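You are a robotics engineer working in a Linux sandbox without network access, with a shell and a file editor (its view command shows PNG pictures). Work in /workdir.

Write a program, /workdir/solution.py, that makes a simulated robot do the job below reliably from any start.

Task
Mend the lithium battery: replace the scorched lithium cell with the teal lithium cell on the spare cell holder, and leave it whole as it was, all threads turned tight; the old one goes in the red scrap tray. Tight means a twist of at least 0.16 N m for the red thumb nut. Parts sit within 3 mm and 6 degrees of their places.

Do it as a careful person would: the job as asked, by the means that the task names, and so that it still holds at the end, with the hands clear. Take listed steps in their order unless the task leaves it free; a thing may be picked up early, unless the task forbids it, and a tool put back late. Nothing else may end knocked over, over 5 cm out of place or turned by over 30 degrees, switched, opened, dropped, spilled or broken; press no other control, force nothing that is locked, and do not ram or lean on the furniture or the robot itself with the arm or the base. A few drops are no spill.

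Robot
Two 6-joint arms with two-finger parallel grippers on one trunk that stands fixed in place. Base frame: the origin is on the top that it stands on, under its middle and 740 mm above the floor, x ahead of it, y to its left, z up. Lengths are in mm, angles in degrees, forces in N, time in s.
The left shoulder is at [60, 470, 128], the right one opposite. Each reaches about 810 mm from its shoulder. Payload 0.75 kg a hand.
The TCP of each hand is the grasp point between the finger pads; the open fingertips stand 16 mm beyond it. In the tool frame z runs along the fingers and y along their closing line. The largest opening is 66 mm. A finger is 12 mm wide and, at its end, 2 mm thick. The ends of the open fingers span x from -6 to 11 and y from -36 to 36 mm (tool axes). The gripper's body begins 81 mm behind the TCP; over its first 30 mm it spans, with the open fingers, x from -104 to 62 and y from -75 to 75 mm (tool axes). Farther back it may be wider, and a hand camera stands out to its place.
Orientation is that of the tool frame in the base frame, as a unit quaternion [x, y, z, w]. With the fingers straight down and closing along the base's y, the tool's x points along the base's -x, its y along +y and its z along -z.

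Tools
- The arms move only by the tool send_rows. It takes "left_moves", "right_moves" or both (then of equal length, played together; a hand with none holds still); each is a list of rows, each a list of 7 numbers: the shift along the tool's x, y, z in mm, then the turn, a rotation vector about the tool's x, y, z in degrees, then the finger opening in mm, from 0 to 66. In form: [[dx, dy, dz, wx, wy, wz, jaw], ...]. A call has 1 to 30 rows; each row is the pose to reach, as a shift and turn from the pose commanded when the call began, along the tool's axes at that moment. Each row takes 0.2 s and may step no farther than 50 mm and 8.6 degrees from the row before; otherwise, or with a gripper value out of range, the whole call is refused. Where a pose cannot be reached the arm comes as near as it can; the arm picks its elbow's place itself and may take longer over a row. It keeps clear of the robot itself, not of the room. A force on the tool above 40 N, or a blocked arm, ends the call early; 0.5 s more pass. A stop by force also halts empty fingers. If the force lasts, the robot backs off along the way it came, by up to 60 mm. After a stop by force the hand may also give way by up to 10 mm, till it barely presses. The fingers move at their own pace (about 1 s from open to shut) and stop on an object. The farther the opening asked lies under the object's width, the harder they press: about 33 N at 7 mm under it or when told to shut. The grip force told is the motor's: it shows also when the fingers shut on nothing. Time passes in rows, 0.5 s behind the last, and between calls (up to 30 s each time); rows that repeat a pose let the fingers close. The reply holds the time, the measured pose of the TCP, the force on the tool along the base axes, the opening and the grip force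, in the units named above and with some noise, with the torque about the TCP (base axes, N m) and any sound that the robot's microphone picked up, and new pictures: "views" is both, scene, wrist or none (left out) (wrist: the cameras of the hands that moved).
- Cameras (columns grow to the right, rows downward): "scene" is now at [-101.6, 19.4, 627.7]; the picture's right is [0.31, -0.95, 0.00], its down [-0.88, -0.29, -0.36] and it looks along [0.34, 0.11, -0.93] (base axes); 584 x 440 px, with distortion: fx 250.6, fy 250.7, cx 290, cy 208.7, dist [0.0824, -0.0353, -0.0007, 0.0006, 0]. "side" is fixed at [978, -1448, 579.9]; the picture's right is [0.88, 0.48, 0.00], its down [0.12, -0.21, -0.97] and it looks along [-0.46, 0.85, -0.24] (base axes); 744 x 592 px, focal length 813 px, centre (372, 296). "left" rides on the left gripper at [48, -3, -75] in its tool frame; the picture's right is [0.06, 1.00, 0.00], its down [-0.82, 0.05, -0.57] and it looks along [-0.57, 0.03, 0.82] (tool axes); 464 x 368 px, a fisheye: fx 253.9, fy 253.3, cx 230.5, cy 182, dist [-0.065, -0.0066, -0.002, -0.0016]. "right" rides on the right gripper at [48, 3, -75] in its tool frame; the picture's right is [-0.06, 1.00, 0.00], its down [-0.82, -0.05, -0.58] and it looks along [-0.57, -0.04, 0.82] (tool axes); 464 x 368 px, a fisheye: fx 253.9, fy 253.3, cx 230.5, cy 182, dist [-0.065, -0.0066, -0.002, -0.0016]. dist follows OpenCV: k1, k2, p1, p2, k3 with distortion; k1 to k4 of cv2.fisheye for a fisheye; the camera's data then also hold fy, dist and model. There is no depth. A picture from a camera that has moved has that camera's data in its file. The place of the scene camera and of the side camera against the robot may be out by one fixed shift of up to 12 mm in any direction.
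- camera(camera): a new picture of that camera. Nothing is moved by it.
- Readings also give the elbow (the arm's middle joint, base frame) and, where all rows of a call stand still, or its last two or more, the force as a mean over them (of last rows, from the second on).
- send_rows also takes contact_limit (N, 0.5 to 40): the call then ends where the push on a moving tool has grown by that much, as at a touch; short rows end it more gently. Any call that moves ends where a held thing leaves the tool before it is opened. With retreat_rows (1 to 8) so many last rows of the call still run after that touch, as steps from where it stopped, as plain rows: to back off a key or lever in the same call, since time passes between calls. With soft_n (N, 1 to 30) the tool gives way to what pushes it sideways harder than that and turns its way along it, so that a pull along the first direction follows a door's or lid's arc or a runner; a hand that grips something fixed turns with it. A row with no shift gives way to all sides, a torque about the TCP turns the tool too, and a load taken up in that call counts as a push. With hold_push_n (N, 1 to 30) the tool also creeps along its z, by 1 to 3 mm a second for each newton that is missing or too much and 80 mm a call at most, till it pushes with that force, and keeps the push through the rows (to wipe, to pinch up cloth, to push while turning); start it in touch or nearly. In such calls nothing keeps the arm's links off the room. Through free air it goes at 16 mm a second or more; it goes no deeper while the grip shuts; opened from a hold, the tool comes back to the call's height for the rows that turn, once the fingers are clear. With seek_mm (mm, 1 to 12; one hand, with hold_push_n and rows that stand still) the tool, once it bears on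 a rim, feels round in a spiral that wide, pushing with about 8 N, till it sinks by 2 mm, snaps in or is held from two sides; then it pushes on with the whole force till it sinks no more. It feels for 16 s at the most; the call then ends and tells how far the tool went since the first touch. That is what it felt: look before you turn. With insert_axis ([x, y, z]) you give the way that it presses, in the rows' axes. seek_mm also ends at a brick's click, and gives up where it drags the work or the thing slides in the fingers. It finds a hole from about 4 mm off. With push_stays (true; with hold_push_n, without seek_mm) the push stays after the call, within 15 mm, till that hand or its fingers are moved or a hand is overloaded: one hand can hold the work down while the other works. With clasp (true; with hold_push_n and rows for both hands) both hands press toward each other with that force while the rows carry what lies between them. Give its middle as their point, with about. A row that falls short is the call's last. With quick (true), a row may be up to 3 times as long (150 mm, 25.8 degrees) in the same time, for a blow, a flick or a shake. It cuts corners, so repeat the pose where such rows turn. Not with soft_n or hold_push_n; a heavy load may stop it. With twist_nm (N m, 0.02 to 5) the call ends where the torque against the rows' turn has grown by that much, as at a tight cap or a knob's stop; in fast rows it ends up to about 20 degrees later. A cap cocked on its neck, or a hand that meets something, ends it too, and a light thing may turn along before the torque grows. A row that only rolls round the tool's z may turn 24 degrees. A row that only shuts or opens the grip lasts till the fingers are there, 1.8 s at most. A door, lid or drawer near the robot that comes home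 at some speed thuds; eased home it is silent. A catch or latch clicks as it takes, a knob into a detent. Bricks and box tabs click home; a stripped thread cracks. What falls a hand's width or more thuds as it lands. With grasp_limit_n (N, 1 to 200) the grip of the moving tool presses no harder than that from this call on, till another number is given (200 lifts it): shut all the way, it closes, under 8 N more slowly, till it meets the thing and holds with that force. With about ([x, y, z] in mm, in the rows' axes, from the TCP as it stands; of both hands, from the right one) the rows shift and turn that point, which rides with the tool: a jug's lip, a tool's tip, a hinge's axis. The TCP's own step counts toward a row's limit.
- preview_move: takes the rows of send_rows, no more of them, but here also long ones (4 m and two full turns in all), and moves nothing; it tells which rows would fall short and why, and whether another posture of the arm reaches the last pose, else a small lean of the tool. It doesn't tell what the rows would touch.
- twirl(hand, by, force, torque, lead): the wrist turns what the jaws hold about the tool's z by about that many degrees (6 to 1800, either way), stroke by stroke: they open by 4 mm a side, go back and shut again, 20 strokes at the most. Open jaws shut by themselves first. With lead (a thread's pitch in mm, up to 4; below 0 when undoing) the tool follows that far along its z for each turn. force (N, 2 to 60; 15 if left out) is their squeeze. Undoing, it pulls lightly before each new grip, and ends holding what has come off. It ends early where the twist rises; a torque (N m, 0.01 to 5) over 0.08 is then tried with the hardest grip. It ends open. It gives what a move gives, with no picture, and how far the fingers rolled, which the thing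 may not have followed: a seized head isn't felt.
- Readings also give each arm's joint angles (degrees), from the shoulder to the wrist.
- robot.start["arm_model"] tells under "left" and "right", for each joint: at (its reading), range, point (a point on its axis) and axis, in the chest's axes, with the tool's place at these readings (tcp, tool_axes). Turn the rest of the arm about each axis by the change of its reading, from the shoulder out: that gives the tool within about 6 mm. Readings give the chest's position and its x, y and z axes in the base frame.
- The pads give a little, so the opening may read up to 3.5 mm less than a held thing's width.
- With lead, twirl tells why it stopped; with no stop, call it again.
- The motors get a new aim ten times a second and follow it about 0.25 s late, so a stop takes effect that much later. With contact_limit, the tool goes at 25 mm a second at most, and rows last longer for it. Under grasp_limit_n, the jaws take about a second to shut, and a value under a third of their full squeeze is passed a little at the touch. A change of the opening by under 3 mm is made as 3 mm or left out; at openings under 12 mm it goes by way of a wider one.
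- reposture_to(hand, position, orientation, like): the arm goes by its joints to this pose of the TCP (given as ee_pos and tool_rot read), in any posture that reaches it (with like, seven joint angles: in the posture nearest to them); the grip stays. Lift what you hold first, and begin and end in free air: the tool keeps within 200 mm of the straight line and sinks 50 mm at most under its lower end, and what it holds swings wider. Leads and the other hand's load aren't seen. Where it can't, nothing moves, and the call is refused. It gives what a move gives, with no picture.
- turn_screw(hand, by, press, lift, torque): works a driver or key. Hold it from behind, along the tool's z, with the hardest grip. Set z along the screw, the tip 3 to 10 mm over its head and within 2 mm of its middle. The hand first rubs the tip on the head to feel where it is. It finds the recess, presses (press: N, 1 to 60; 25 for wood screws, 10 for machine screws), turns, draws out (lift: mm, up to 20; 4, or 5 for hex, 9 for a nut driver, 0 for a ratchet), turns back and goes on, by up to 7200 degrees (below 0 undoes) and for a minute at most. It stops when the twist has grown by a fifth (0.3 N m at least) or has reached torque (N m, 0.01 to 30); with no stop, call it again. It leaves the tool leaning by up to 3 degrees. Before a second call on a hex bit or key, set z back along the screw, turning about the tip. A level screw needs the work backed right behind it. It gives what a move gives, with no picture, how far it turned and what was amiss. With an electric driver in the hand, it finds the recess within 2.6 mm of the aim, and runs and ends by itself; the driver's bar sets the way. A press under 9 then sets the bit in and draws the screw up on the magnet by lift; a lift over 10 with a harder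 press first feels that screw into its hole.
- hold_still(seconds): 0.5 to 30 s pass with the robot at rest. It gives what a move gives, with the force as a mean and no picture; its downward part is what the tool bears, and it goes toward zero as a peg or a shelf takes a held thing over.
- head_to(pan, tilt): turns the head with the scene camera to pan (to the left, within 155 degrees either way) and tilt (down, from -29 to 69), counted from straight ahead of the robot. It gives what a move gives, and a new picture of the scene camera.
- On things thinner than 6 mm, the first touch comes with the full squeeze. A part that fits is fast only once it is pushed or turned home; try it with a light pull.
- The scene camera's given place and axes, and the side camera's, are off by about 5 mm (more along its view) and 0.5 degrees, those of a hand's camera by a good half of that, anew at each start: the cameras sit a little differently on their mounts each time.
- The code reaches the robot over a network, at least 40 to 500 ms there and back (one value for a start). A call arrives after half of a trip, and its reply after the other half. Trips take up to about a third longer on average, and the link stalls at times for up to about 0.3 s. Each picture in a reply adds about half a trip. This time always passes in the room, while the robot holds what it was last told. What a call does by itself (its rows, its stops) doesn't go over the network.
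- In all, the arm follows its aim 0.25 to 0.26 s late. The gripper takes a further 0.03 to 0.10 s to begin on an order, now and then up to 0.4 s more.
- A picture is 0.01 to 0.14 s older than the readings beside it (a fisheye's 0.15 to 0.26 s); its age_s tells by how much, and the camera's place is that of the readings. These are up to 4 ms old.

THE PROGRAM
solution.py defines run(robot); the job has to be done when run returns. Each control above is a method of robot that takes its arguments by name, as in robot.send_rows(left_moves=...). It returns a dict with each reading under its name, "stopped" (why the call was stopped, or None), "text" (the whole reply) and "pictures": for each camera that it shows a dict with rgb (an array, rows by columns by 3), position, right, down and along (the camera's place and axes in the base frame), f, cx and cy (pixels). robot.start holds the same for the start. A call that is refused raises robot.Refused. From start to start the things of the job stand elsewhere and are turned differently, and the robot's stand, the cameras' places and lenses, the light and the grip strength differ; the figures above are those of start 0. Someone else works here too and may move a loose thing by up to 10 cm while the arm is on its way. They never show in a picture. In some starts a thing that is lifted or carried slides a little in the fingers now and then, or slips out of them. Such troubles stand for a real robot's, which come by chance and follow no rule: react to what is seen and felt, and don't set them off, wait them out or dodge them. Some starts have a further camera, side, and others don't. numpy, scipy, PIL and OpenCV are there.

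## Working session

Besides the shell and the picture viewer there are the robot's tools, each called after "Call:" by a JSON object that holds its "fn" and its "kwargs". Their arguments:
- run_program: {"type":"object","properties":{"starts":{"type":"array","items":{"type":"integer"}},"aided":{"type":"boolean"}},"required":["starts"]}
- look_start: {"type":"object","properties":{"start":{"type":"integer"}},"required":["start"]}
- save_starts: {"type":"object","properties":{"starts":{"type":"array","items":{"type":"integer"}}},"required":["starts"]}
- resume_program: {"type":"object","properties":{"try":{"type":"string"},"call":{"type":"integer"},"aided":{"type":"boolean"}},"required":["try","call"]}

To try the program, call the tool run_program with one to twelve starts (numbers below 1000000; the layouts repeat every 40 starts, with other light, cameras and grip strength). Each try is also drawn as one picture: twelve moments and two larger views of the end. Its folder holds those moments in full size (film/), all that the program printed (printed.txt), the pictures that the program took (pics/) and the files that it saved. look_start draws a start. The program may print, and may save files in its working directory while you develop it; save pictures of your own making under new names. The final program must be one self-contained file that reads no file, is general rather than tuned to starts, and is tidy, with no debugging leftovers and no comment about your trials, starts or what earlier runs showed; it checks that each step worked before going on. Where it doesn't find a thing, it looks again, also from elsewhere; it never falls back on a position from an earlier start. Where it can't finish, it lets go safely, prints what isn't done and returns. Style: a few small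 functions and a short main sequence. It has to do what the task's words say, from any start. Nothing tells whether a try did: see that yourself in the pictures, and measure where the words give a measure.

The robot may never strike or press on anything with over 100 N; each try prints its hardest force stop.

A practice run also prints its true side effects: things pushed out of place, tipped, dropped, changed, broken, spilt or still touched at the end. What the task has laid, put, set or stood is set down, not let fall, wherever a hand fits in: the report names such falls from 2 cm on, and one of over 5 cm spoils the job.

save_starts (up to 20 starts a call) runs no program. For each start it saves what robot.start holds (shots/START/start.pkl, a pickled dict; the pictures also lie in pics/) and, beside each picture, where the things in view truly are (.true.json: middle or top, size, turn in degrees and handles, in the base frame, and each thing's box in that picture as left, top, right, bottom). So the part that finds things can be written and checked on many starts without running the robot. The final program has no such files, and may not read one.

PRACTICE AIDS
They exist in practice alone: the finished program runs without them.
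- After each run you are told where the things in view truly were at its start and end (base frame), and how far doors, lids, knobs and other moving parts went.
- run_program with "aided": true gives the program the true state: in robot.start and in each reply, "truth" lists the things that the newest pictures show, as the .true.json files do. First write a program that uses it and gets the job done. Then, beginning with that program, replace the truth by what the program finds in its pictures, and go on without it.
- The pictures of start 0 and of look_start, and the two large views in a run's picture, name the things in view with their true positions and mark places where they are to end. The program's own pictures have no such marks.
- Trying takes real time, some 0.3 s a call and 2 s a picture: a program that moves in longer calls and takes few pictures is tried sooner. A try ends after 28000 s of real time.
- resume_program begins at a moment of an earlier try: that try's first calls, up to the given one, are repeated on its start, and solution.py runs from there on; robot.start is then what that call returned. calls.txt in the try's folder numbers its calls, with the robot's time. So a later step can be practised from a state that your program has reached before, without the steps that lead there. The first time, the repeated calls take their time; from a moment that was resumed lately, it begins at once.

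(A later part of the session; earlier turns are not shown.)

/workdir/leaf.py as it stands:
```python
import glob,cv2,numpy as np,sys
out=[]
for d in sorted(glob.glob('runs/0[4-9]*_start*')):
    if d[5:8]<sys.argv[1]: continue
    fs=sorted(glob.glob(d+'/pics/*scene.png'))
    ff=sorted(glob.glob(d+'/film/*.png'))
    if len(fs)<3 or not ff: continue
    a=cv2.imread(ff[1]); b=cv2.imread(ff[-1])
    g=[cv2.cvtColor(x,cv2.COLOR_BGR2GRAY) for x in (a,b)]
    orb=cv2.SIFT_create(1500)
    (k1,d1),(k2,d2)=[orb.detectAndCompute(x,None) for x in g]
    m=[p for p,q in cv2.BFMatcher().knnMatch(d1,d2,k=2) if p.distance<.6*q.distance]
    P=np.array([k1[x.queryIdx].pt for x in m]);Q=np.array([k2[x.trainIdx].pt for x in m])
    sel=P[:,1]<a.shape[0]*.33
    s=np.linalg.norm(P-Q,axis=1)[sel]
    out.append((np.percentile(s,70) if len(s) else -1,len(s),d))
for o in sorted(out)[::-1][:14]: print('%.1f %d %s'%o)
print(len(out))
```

Call:
{"fn": "run_program", "kwargs": {"starts": [1252,1253,1254,1256,1258,1259,1261,1263,1264,1266,1270,1271]}}

```text
start 1252: the program ran to its end; ended at 1179 s after 476 calls; force stops 0; side effects: none; picture: runs/072_start1252/film.png
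truly, at the start (base frame, mm): battery base middle [140.0, 20.0, 52.0], turned 111.0 degrees; teal lithium cell middle [151.0, -9.0, 41.0], turned 111.0 degrees; teal lithium cell middle [144.0, 11.0, 41.0], turned 111.0 degrees; teal lithium cell middle [-29.0, 221.0, 37.0], turned 78.0 degrees; teal lithium cell middle [128.0, 50.0, 41.0], turned 111.0 degrees; grey battery hood middle [140.0, 20.0, 78.0], turned 111.0 degrees; red thumb nut middle [162.0, -36.0, 102.0], turned 111.0 degrees; red thumb nut middle [118.0, 76.0, 102.0], turned 111.0 degrees; scorched lithium cell middle [136.0, 30.0, 41.0], turned 111.0 degrees; red scrap tray top [8.0, -194.0, 4.0], turned 102.0 degrees; red scrap tray middle [8.0, -194.0, 14.0], turned 102.0 degrees; spare cell holder middle [-29.0, 221.0, 11.0], turned 78.0 degrees
truly, at the end (base frame, mm): battery base middle [138.0, 26.0, 52.0], turned 107.0 degrees; teal lithium cell middle [147.0, -4.0, 41.0], turned 107.0 degrees; teal lithium cell middle [141.0, 16.0, 41.0], turned 107.0 degrees; teal lithium cell middle [135.0, 36.0, 41.0], turned -4.0 degrees; teal lithium cell middle [129.0, 56.0, 41.0], turned 107.0 degrees; grey battery hood middle [138.0, 26.0, 78.0], turned 107.0 degrees; red thumb nut middle [155.0, -32.0, 102.0], turned 120.0 degrees; red thumb nut middle [120.0, 83.0, 102.0], turned 82.0 degrees; scorched lithium cell middle [8.0, -208.0, 13.0], turned -64.0 degrees; red scrap tray top [8.0, -194.0, 4.0], turned 102.0 degrees; spare cell holder middle [-29.0, 223.0, 11.0], turned 77.0 degrees; red scrap tray middle [8.0, -194.0, 14.0], turned 102.0 degrees
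The battery is mended.

start 1253: the program ran to its end; ended at 1173 s after 500 calls; force stops 0; side effects: none; picture: runs/072_start1253/film.png
truly, at the start (base frame, mm): battery base middle [149.0, 75.0, 52.0], turned -128.0 degrees; teal lithium cell middle [168.0, 99.0, 41.0], turned -128.0 degrees; teal lithium cell middle [155.0, 83.0, 41.0], turned -128.0 degrees; teal lithium cell middle [252.0, -136.0, 33.0], turned -83.0 degrees; teal lithium cell middle [129.0, 50.0, 41.0], turned -128.0 degrees; grey battery hood middle [149.0, 75.0, 78.0], turned -128.0 degrees; red thumb nut middle [185.0, 122.0, 102.0], turned -128.0 degrees; red thumb nut middle [112.0, 27.0, 102.0], turned -128.0 degrees; scorched lithium cell middle [142.0, 66.0, 41.0], turned -128.0 degrees; red scrap tray top [251.0, 279.0, 4.0], turned -112.0 degrees; yellow polishing cloth middle [423.0, 410.0, 18.0], its own corners [[497.0, 390.0, 1.0], [512.0, 474.0, 7.0], [339.0, 387.0, 1.0], [414.0, 284.0, 1.0]], 29% lying open; red scrap tray middle [251.0, 279.0, 14.0], turned -112.0 degrees; spare cell holder middle [270.0, -214.0, 11.0], turned -76.0 degrees; battery leaflet middle [484.0, 20.0, 133.0], turned -99.0 degrees
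truly, at the end (base frame, mm): battery base middle [144.0, 83.0, 52.0], turned -129.0 degrees; teal lithium cell middle [164.0, 108.0, 41.0], turned -129.0 degrees; teal lithium cell middle [151.0, 91.0, 41.0], turned -129.0 degrees; teal lithium cell middle [138.0, 75.0, 41.0], turned -92.0 degrees; teal lithium cell middle [125.0, 59.0, 41.0], turned -129.0 degrees; grey battery hood middle [145.0, 84.0, 78.0], turned -129.0 degrees; red thumb nut middle [182.0, 130.0, 102.0], turned 111.0 degrees; red thumb nut middle [107.0, 37.0, 102.0], turned 14.0 degrees; scorched lithium cell middle [253.0, 282.0, 13.0], turned -36.0 degrees; red scrap tray top [251.0, 279.0, 4.0], turned -112.0 degrees; red scrap tray middle [251.0, 279.0, 14.0], turned -112.0 degrees; spare cell holder middle [270.0, -214.0, 11.0], turned -76.0 degrees; yellow polishing cloth middle [423.0, 410.0, 18.0], its own corners [[497.0, 390.0, 1.0], [512.0, 474.0, 7.0], [339.0, 387.0, 1.0], [414.0, 284.0, 1.0]], 29% lying open
Trouble: the hood is not where it was
Trouble: the hood has slipped out of the fingers
The battery is mended.

start 1254: the program ran to its end; ended at 1254 s after 510 calls; force stops 0; side effects: none; picture: runs/072_start1254/film.png
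truly, at the start (base frame, mm): battery base middle [64.0, -180.0, 52.0], turned -142.0 degrees; teal lithium cell middle [89.0, -161.0, 41.0], turned -142.0 degrees; teal lithium cell middle [72.0, -174.0, 41.0], turned -142.0 degrees; teal lithium cell middle [205.0, -316.0, 37.0], turned -94.0 degrees; teal lithium cell middle [39.0, -199.0, 41.0], turned -142.0 degrees; grey battery hood middle [64.0, -180.0, 78.0], turned -142.0 degrees; red thumb nut middle [111.0, -143.0, 102.0], turned -142.0 degrees; red thumb nut middle [17.0, -217.0, 102.0], turned -142.0 degrees; scorched lithium cell middle [56.0, -187.0, 41.0], turned -142.0 degrees; red scrap tray top [190.0, 220.0, 4.0], turned -90.0 degrees; yellow polishing cloth middle [373.0, 310.0, 18.0], its own corners [[447.0, 290.0, 1.0], [462.0, 374.0, 7.0], [289.0, 288.0, 1.0], [364.0, 185.0, 1.0]], 29% lying open; spare cell holder middle [205.0, -316.0, 11.0], turned -94.0 degrees; red scrap tray middle [190.0, 220.0, 14.0], turned -90.0 degrees
truly, at the end (base frame, mm): battery base middle [62.0, -187.0, 52.0], turned -144.0 degrees; teal lithium cell middle [88.0, -169.0, 41.0], turned -143.0 degrees; teal lithium cell middle [71.0, -181.0, 41.0], turned -143.0 degrees; teal lithium cell middle [54.0, -194.0, 41.0], turned -159.0 degrees; teal lithium cell middle [37.0, -206.0, 41.0], turned -143.0 degrees; orange cell spacer middle [63.0, -187.0, 70.0], turned -144.0 degrees; blue contact board middle [63.0, -187.0, 82.0], turned -143.0 degrees; grey battery hood middle [63.0, -187.0, 78.0], turned -143.0 degrees; red thumb nut middle [111.0, -152.0, 102.0], turned 32.0 degrees; red thumb nut middle [14.0, -223.0, 102.0], turned 160.0 degrees; scorched lithium cell middle [201.0, 213.0, 13.0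], turned 125.0 degrees; red scrap tray top [190.0, 220.0, 4.0], turned -90.0 degrees; spare cell holder middle [205.0, -316.0, 11.0], turned -94.0 degrees; yellow polishing cloth middle [373.0, 310.0, 18.0], its own corners [[447.0, 290.0, 1.0], [462.0, 374.0, 7.0], [289.0, 288.0, 1.0], [364.0, 185.0, 1.0]], 29% lying open; red scrap tray middle [190.0, 220.0, 14.0], turned -90.0 degrees; battery leaflet middle [397.0, -80.0, 133.0], turned -103.0 degrees
Trouble: the spacer is not where it was
The battery is mended.

start 1256: the program ran to its end; ended at 1180 s after 489 calls; force stops 0; side effects: none; picture: runs/072_start1256/film.png
truly, at the start (base frame, mm): battery base middle [192.0, 38.0, 52.0], turned -41.0 degrees; teal lithium cell middle [168.0, 59.0, 41.0], turned -41.0 degrees; teal lithium cell middle [184.0, 45.0, 41.0], turned -41.0 degrees; teal lithium cell middle [286.0, -207.0, 37.0], turned -107.0 degrees; teal lithium cell middle [216.0, 17.0, 41.0], turned -41.0 degrees; grey battery hood middle [192.0, 38.0, 78.0], turned -41.0 degrees; red thumb nut middle [147.0, 78.0, 102.0], turned -41.0 degrees; red thumb nut middle [237.0, -2.0, 102.0], turned -41.0 degrees; scorched lithium cell middle [200.0, 31.0, 41.0], turned -41.0 degrees; red scrap tray top [263.0, 237.0, 4.0], turned -78.0 degrees; red scrap tray middle [263.0, 237.0, 14.0], turned -78.0 degrees; yellow polishing cloth middle [423.0, 360.0, 18.0], its own corners [[497.0, 340.0, 1.0], [512.0, 424.0, 7.0], [339.0, 338.0, 1.0], [414.0, 235.0, 1.0]], 29% lying open; battery leaflet middle [505.0, -60.0, 133.0], turned -87.0 degrees; spare cell holder middle [286.0, -207.0, 11.0], turned -107.0 degrees
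truly, at the end (base frame, mm): battery base middle [189.0, 36.0, 52.0], turned -46.0 degrees; teal lithium cell middle [168.0, 59.0, 41.0], turned -46.0 degrees; teal lithium cell middle [182.0, 44.0, 41.0], turned -46.0 degrees; teal lithium cell middle [197.0, 29.0, 41.0], turned -22.0 degrees; teal lithium cell middle [211.0, 14.0, 41.0], turned -46.0 degrees; grey battery hood middle [190.0, 37.0, 78.0], turned -46.0 degrees; red thumb nut middle [148.0, 79.0, 102.0], turned -96.0 degrees; red thumb nut middle [231.0, -7.0, 102.0], turned -137.0 degrees; scorched lithium cell middle [262.0, 241.0, 13.0], turned -168.0 degrees; red scrap tray top [263.0, 238.0, 4.0], turned -78.0 degrees; red scrap tray middle [263.0, 238.0, 14.0], turned -78.0 degrees; spare cell holder middle [286.0, -207.0, 11.0], turned -107.0 degrees; yellow polishing cloth middle [423.0, 360.0, 18.0], its own corners [[497.0, 340.0, 1.0], [512.0, 424.0, 7.0], [339.0, 338.0, 1.0], [414.0, 235.0, 1.0]], 29% lying open
The battery is mended.

start 1258: the program ran to its end; ended at 1233 s after 457 calls; force stops 0; side effects: none; picture: runs/072_start1258/film.png
truly, at the start (base frame, mm): battery base middle [229.0, 8.0, 52.0], turned -94.0 degrees; teal lithium cell middle [231.0, 40.0, 41.0], turned -94.0 degrees; teal lithium cell middle [229.0, 19.0, 41.0], turned -94.0 degrees; teal lithium cell middle [165.0, -230.0, 33.0], turned -152.0 degrees; teal lithium cell middle [227.0, -23.0, 41.0], turned -94.0 degrees; grey battery hood middle [229.0, 8.0, 78.0], turned -94.0 degrees; red thumb nut middle [233.0, 68.0, 102.0], turned -94.0 degrees; red thumb nut middle [225.0, -51.0, 102.0], turned -94.0 degrees; scorched lithium cell middle [228.0, -2.0, 41.0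], turned -94.0 degrees; red scrap tray top [200.0, 204.0, 4.0], turned -91.0 degrees; battery leaflet middle [436.0, -106.0, 133.0], turned -88.0 degrees; red scrap tray middle [200.0, 204.0, 14.0], turned -91.0 degrees; yellow polishing cloth middle [373.0, 310.0, 18.0], its own corners [[447.0, 290.0, 1.0], [462.0, 374.0, 7.0], [289.0, 288.0, 1.0], [364.0, 185.0, 1.0]], 29% lying open; spare cell holder middle [235.0, -267.0, 11.0], turned -79.0 degrees
truly, at the end (base frame, mm): battery base middle [229.0, 7.0, 52.0], turned -97.0 degrees; teal lithium cell middle [233.0, 39.0, 41.0], turned -97.0 degrees; teal lithium cell middle [231.0, 18.0, 41.0], turned -97.0 degrees; teal lithium cell middle [228.0, -3.0, 41.0], turned -140.0 degrees; teal lithium cell middle [225.0, -24.0, 41.0], turned -97.0 degrees; grey battery hood middle [229.0, 7.0, 78.0], turned -97.0 degrees; red thumb nut middle [237.0, 67.0, 102.0], turned -100.0 degrees; red thumb nut middle [222.0, -52.0, 102.0], turned -137.0 degrees; scorched lithium cell middle [207.0, 204.0, 13.0], turned 135.0 degrees; red scrap tray top [200.0, 204.0, 4.0], turned -91.0 degrees; spare cell holder middle [235.0, -267.0, 11.0], turned -79.0 degrees; yellow polishing cloth middle [373.0, 310.0, 18.0], its own corners [[447.0, 290.0, 1.0], [462.0, 374.0, 7.0], [289.0, 288.0, 1.0], [364.0, 185.0, 1.0]], 29% lying open; red scrap tray middle [200.0, 204.0, 14.0], turned -91.0 degrees; battery leaflet middle [436.0, -106.0, 133.0], turned -88.0 degrees
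The battery is mended.

start 1259: the program ran to its end; ended at 1221 s after 485 calls; force stops 0; side effects: none; picture: runs/072_start1259/film.png
truly, at the start (base frame, mm): battery base middle [131.0, 55.0, 52.0], turned -91.0 degrees; teal lithium cell middle [131.0, 86.0, 41.0], turned -91.0 degrees; teal lithium cell middle [131.0, 65.0, 41.0], turned -91.0 degrees; teal lithium cell middle [216.0, -260.0, 33.0], turned 153.0 degrees; teal lithium cell middle [130.0, 23.0, 41.0], turned -91.0 degrees; grey battery hood middle [131.0, 55.0, 78.0], turned -91.0 degrees; red thumb nut middle [131.0, 115.0, 102.0], turned -91.0 degrees; red thumb nut middle [130.0, -5.0, 102.0], turned -91.0 degrees; scorched lithium cell middle [131.0, 44.0, 41.0], turned -91.0 degrees; red scrap tray top [201.0, 264.0, 4.0], turned -86.0 degrees; yellow polishing cloth middle [373.0, 360.0, 18.0], its own corners [[447.0, 340.0, 1.0], [462.0, 424.0, 7.0], [289.0, 337.0, 1.0], [364.0, 234.0, 1.0]], 29% lying open; red scrap tray middle [201.0, 264.0, 14.0], turned -86.0 degrees; spare cell holder middle [214.0, -197.0, 11.0], turned -93.0 degrees; battery leaflet middle [432.0, -19.0, 133.0], turned -86.0 degrees
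truly, at the end (base frame, mm): battery base middle [133.0, 60.0, 52.0], turned -93.0 degrees; teal lithium cell middle [134.0, 91.0, 41.0], turned -93.0 degrees; teal lithium cell middle [133.0, 70.0, 41.0], turned -93.0 degrees; teal lithium cell middle [133.0, 49.0, 41.0], turned -168.0 degrees; teal lithium cell middle [131.0, 28.0, 41.0], turned -93.0 degrees; grey battery hood middle [133.0, 59.0, 78.0], turned -93.0 degrees; red thumb nut middle [136.0, 120.0, 102.0], turned -131.0 degrees; red thumb nut middle [130.0, 0.0, 102.0], turned 43.0 degrees; scorched lithium cell middle [196.0, 271.0, 13.0], turned 167.0 degrees; red scrap tray top [201.0, 264.0, 4.0], turned -86.0 degrees; red scrap tray middle [201.0, 264.0, 14.0], turned -86.0 degrees; yellow polishing cloth middle [373.0, 360.0, 18.0], its own corners [[447.0, 340.0, 1.0], [462.0, 424.0, 7.0], [289.0, 337.0, 1.0], [364.0, 234.0, 1.0]], 29% lying open; spare cell holder middle [214.0, -197.0, 11.0], turned -93.0 degrees
The battery is mended.

start 1261: the program ran to its end; ended at 1191 s after 498 calls; force stops 0; side effects: none; picture: runs/072_start1261/film.png
truly, at the start (base frame, mm): battery base middle [145.0, 4.0, 52.0], turned -97.0 degrees; teal lithium cell middle [149.0, 35.0, 41.0], turned -97.0 degrees; teal lithium cell middle [147.0, 14.0, 41.0], turned -97.0 degrees; teal lithium cell middle [289.0, -201.0, 33.0], turned -75.0 degrees; teal lithium cell middle [142.0, -28.0, 41.0], turned -97.0 degrees; grey battery hood middle [145.0, 4.0, 78.0], turned -97.0 degrees; red thumb nut middle [152.0, 63.0, 102.0], turned -97.0 degrees; red thumb nut middle [138.0, -56.0, 102.0], turned -97.0 degrees; scorched lithium cell middle [144.0, -7.0, 41.0],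 turned -97.0 degrees; red scrap tray top [248.0, 213.0, 4.0], turned -100.0 degrees; battery leaflet middle [437.0, -65.0, 133.0], turned -92.0 degrees; red scrap tray middle [248.0, 213.0, 14.0], turned -100.0 degrees; yellow polishing cloth middle [423.0, 360.0, 18.0], its own corners [[497.0, 340.0, 1.0], [512.0, 424.0, 7.0], [339.0, 337.0, 1.0], [414.0, 234.0, 1.0]], 29% lying open; spare cell holder middle [260.0, -240.0, 11.0], turned -73.0 degrees
truly, at the end (base frame, mm): battery base middle [144.0, 4.0, 52.0], turned -96.0 degrees; teal lithium cell middle [147.0, 36.0, 41.0], turned -96.0 degrees; teal lithium cell middle [145.0, 15.0, 41.0], turned -96.0 degrees; teal lithium cell middle [142.0, -6.0, 41.0], turned -173.0 degrees; teal lithium cell middle [140.0, -27.0, 41.0], turned -96.0 degrees; grey battery hood middle [144.0, 4.0, 78.0], turned -96.0 degrees; red thumb nut middle [150.0, 64.0, 102.0], turned -119.0 degrees; red thumb nut middle [137.0, -55.0, 102.0], turned -113.0 degrees; scorched lithium cell middle [249.0, 220.0, 13.0], turned 169.0 degrees; red scrap tray top [248.0, 213.0, 4.0], turned -100.0 degrees; spare cell holder middle [260.0, -240.0, 11.0], turned -73.0 degrees; red scrap tray middle [248.0, 213.0, 14.0], turned -100.0 degrees; yellow polishing cloth middle [423.0, 360.0, 18.0], its own corners [[497.0, 340.0, 1.0], [512.0, 424.0, 7.0], [339.0, 337.0, 1.0], [414.0, 234.0, 1.0]], 29% lying open; battery leaflet middle [437.0, -65.0, 133.0], turned -92.0 degrees
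The battery is mended.

start 1263: the program ran to its end; ended at 1299 s after 500 calls; force stops 0; side effects: none; picture: runs/072_start1263/film.png
truly, at the start (base frame, mm): battery base middle [126.0, 151.0, 52.0], turned 63.0 degrees; teal lithium cell middle [112.0, 123.0, 41.0], turned 63.0 degrees; teal lithium cell middle [121.0, 142.0, 41.0], turned 63.0 degrees; teal lithium cell middle [-40.0, 300.0, 33.0], turned -14.0 degrees; teal lithium cell middle [140.0, 179.0, 41.0], turned 63.0 degrees; grey battery hood middle [126.0, 151.0, 78.0], turned 63.0 degrees; red thumb nut middle [99.0, 98.0, 102.0], turned 63.0 degrees; red thumb nut middle [153.0, 205.0, 102.0], turned 63.0 degrees; scorched lithium cell middle [131.0, 161.0, 41.0], turned 63.0 degrees; red scrap tray top [0.0, -163.0, 4.0], turned 124.0 degrees
truly, at the end (base frame, mm): battery base middle [120.0, 157.0, 52.0], turned 65.0 degrees; teal lithium cell middle [107.0, 128.0, 41.0], turned 65.0 degrees; teal lithium cell middle [116.0, 148.0, 41.0], turned 65.0 degrees; teal lithium cell middle [124.0, 166.0, 41.0], turned -48.0 degrees; teal lithium cell middle [133.0, 186.0, 41.0], turned 65.0 degrees; grey battery hood middle [121.0, 157.0, 78.0], turned 66.0 degrees; red thumb nut middle [95.0, 103.0, 102.0], turned -69.0 degrees; red thumb nut middle [145.0, 212.0, 102.0], turned -3.0 degrees; scorched lithium cell middle [1.0, -164.0, 13.0], turned 110.0 degrees; red scrap tray top [0.0, -163.0, 4.0], turned 124.0 degrees; spare cell holder middle [-30.0, 236.0, 11.0], turned 103.0 degrees; red scrap tray middle [0.0, -163.0, 14.0], turned 124.0 degrees
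Trouble: the board is not where it was
The battery is mended.

start 1264: the program ran to its end; ended at 1150 s after 461 calls; force stops 0; side effects: none; picture: runs/072_start1264/film.png
truly, at the start (base frame, mm): battery base middle [135.0, -34.0, 52.0], turned 104.0 degrees; teal lithium cell middle [143.0, -64.0, 41.0], turned 104.0 degrees; teal lithium cell middle [137.0, -44.0, 41.0], turned 104.0 degrees; teal lithium cell middle [-43.0, 237.0, 33.0], turned -120.0 degrees; teal lithium cell middle [127.0, -3.0, 41.0], turned 104.0 degrees; grey battery hood middle [135.0, -34.0, 78.0], turned 104.0 degrees; red thumb nut middle [150.0, -92.0, 102.0], turned 104.0 degrees; red thumb nut middle [120.0, 24.0, 102.0], turned 104.0 degrees; scorched lithium cell middle [132.0, -24.0, 41.0], turned 104.0 degrees; red scrap tray top [0.0, -165.0, 4.0], turned 82.0 degrees; red scrap tray middle [0.0, -165.0, 14.0], turned 82.0 degrees
truly, at the end (base frame, mm): battery base middle [138.0, -37.0, 52.0], turned 98.0 degrees; teal lithium cell middle [142.0, -69.0, 41.0], turned 98.0 degrees; teal lithium cell middle [139.0, -48.0, 41.0], turned 98.0 degrees; teal lithium cell middle [137.0, -27.0, 41.0], turned -125.0 degrees; teal lithium cell middle [133.0, -6.0, 41.0], turned 98.0 degrees; grey battery hood middle [139.0, -38.0, 78.0], turned 98.0 degrees; red thumb nut middle [147.0, -97.0, 102.0], turned 66.0 degrees; red thumb nut middle [129.0, 22.0, 102.0], turned 71.0 degrees; scorched lithium cell middle [-9.0, -150.0, 13.0], turned 101.0 degrees; red scrap tray top [0.0, -165.0, 4.0], turned 82.0 degrees; spare cell holder middle [-6.0, 308.0, 11.0], turned 87.0 degrees
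The battery is mended.

start 1266: the program ran to its end; ended at 1211 s after 514 calls; force stops 0; side effects: none; picture: runs/072_start1266/film.png
truly, at the start (base frame, mm): battery base middle [293.0, -73.0, 52.0], turned -125.0 degrees; teal lithium cell middle [311.0, -47.0, 41.0], turned -125.0 degrees; teal lithium cell middle [299.0, -64.0, 41.0], turned -125.0 degrees; teal lithium cell middle [268.0, -245.0, 37.0], turned -88.0 degrees; teal lithium cell middle [275.0, -99.0, 41.0], turned -125.0 degrees; grey battery hood middle [293.0, -73.0, 78.0], turned -125.0 degrees; red thumb nut middle [328.0, -24.0, 102.0], turned -125.0 degrees; red thumb nut middle [259.0, -122.0, 102.0], turned -125.0 degrees; scorched lithium cell middle [287.0, -81.0, 41.0], turned -125.0 degrees; red scrap tray top [277.0, 186.0, 4.0], turned -94.0 degrees; spare cell holder middle [268.0, -245.0, 11.0], turned -88.0 degrees; battery leaflet middle [499.0, -144.0, 133.0], turned -88.0 degrees; red scrap tray middle [277.0, 186.0, 14.0], turned -94.0 degrees; yellow polishing cloth middle [423.0, 310.0, 18.0], its own corners [[497.0, 290.0, 1.0], [512.0, 374.0, 7.0], [339.0, 288.0, 1.0], [414.0, 185.0, 1.0]], 29% lying open
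truly, at the end (base frame, mm): battery base middle [294.0, -78.0, 52.0], turned -129.0 degrees; teal lithium cell middle [313.0, -53.0, 41.0], turned -129.0 degrees; teal lithium cell middle [300.0, -70.0, 41.0], turned -129.0 degrees; teal lithium cell middle [287.0, -86.0, 41.0], turned -77.0 degrees; teal lithium cell middle [274.0, -103.0, 41.0], turned -129.0 degrees; orange cell spacer middle [294.0, -78.0, 70.0], turned -129.0 degrees; blue contact board middle [294.0, -79.0, 82.0], turned -129.0 degrees; grey battery hood middle [295.0, -78.0, 77.0], turned -129.0 degrees; red thumb nut middle [332.0, -32.0, 102.0], turned 58.0 degrees; red thumb nut middle [256.0, -125.0, 102.0], turned 6.0 degrees; scorched lithium cell middle [285.0, 187.0, 13.0], turned 147.0 degrees; red scrap tray top [277.0, 186.0, 4.0], turned -94.0 degrees; spare cell holder middle [267.0, -245.0, 11.0], turned -87.0 degrees; yellow polishing cloth middle [423.0, 310.0, 18.0], its own corners [[497.0, 290.0, 1.0], [512.0, 374.0, 7.0], [339.0, 288.0, 1.0], [414.0, 185.0, 1.0]], 29% lying open; red scrap tray middle [277.0, 186.0, 14.0], turned -94.0 degrees; battery leaflet middle [499.0, -144.0, 133.0], turned -88.0 degrees
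Trouble: the hood is not where it was
The battery is mended.

start 1270: the program ran to its end; ended at 1292 s after 464 calls; force stops 0; side effects: none; picture: runs/072_start1270/film.png
truly, at the start (base frame, mm): battery base middle [133.0, 182.0, 52.0], turned 45.0 degrees; teal lithium cell middle [111.0, 160.0, 41.0], turned 45.0 degrees; teal lithium cell middle [126.0, 175.0, 41.0], turned 45.0 degrees; teal lithium cell middle [-3.0, 256.0, 37.0], turned 91.0 degrees; teal lithium cell middle [156.0, 204.0, 41.0], turned 45.0 degrees; grey battery hood middle [133.0, 182.0, 78.0], turned 45.0 degrees; red thumb nut middle [91.0, 140.0, 102.0], turned 45.0 degrees; red thumb nut middle [176.0, 225.0, 102.0], turned 45.0 degrees; scorched lithium cell middle [141.0, 190.0, 41.0], turned 45.0 degrees; red scrap tray top [8.0, -267.0, 4.0], turned 84.0 degrees; spare cell holder middle [-3.0, 256.0, 11.0], turned 91.0 degrees
truly, at the end (base frame, mm): battery base middle [130.0, 186.0, 52.0], turned 46.0 degrees; teal lithium cell middle [108.0, 163.0, 41.0], turned 47.0 degrees; teal lithium cell middle [123.0, 179.0, 41.0], turned 47.0 degrees; teal lithium cell middle [137.0, 194.0, 41.0], turned 49.0 degrees; teal lithium cell middle [152.0, 209.0, 41.0], turned 47.0 degrees; grey battery hood middle [131.0, 186.0, 78.0], turned 46.0 degrees; red thumb nut middle [89.0, 142.0, 102.0], turned -4.0 degrees; red thumb nut middle [172.0, 229.0, 102.0], turned -1.0 degrees; scorched lithium cell middle [13.0, -265.0, 13.0], turned 144.0 degrees; red scrap tray top [8.0, -267.0, 4.0], turned 84.0 degrees; red scrap tray middle [8.0, -267.0, 14.0], turned 84.0 degrees; spare cell holder middle [-3.0, 256.0, 11.0], turned 91.0 degrees
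Trouble: the spacer is not where it was
The battery is mended.

start 1271: the program ran to its end; ended at 1297 s after 466 calls; force stops 0; side effects: none; picture: runs/072_start1271/film.png
truly, at the start (base frame, mm): battery base middle [154.0, 49.0, 52.0], turned -34.0 degrees; teal lithium cell middle [128.0, 67.0, 41.0], turned -34.0 degrees; teal lithium cell middle [146.0, 55.0, 41.0], turned -34.0 degrees; teal lithium cell middle [261.0, -171.0, 33.0], turned 118.0 degrees; teal lithium cell middle [180.0, 31.0, 41.0], turned -34.0 degrees; grey battery hood middle [154.0, 49.0, 78.0], turned -34.0 degrees; red thumb nut middle [105.0, 83.0, 102.0], turned -34.0 degrees; red thumb nut middle [204.0, 15.0, 102.0], turned -34.0 degrees; scorched lithium cell middle [163.0, 43.0, 41.0], turned -34.0 degrees; red scrap tray top [241.0, 231.0, 4.0], turned -77.0 degrees; yellow polishing cloth middle [423.0, 360.0, 18.0], its own corners [[497.0, 340.0, 1.0], [512.0, 424.0, 7.0], [339.0, 337.0, 1.0], [414.0, 234.0, 1.0]], 29% lying open; spare cell holder middle [282.0, -255.0, 11.0], turned -82.0 degrees; red scrap tray middle [241.0, 231.0, 14.0], turned -77.0 degrees
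truly, at the end (base frame, mm): battery base middle [157.0, 61.0, 52.0], turned -40.0 degrees; teal lithium cell middle [133.0, 82.0, 41.0], turned -40.0 degrees; teal lithium cell middle [149.0, 68.0, 41.0], turned -40.0 degrees; teal lithium cell middle [165.0, 54.0, 41.0], turned -4.0 degrees; teal lithium cell middle [181.0, 42.0, 41.0], turned -40.0 degrees; grey battery hood middle [157.0, 61.0, 78.0], turned -40.0 degrees; red thumb nut middle [111.0, 100.0, 102.0], turned -55.0 degrees; red thumb nut middle [203.0, 23.0, 102.0], turned -99.0 degrees; scorched lithium cell middle [238.0, 234.0, 13.0], turned -168.0 degrees; red scrap tray top [241.0, 232.0, 4.0], turned -77.0 degrees; spare cell holder middle [282.0, -255.0, 11.0], turned -82.0 degrees; red scrap tray middle [241.0, 232.0, 14.0], turned -77.0 degrees; yellow polishing cloth middle [423.0, 360.0, 18.0], its own corners [[497.0, 340.0, 1.0], [512.0, 424.0, 7.0], [339.0, 337.0, 1.0], [414.0, 234.0, 1.0]], 29% lying open
The battery is mended.
```

```bash
cd /workdir; cmp solution.py runs/072_start1271/solution.py && echo same; python3 leaf.py 072; grep -n "^TIGHT" solution.py; sed -n 1186,1202p solution.py
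```

```text
same
2.1 49 runs/072_start1252
1.9 35 runs/072_start1270
1.8 39 runs/072_start1263
0.8 17 runs/072_start1264
0.6 48 runs/072_start1266
0.5 49 runs/072_start1253
0.4 100 runs/072_start1256
0.4 62 runs/072_start1261
0.4 146 runs/072_start1254
0.4 74 runs/072_start1259
0.4 60 runs/072_start1258
0.4 89 runs/072_start1271
12
        raise Trouble('the nut does not come off')

    def screw_down(self, arm, nut, T, snug):
        """Runs the nut at T down in long strokes and, once it is snug, tightens it in the middle of the pads."""
        drags = [.06, .07]
        for _ in range(20):
            T = self.regrip(arm, nut, T, 1, 2.5 * snug)
            if snug:
                twist = arm.tighten(np.median(drags))
                if twist > 1.25 * TIGHT:
                    return
                snug = twist > TIGHT * .6
            else:
                snug = not arm.roll(arm.leeway(1), 0, 15, PRESS, twist_nm=.15) or arm.twist() > np.median(drags) + .07
                drags += [] if snug else [arm.twist()]
        raise Trouble('the nut does not come tight')
```

View /workdir/runs/072_start1253/film.png

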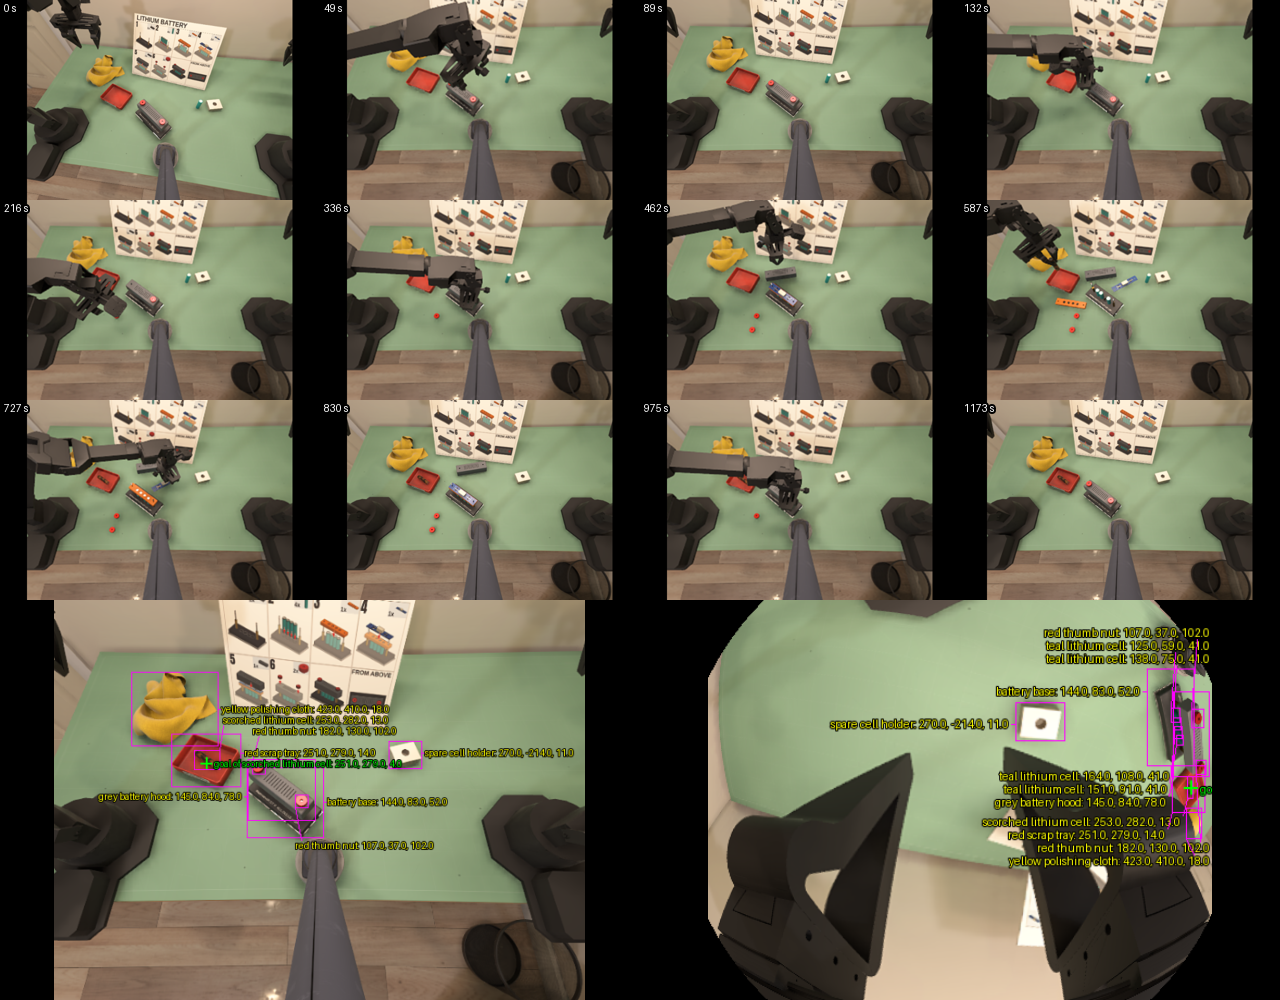

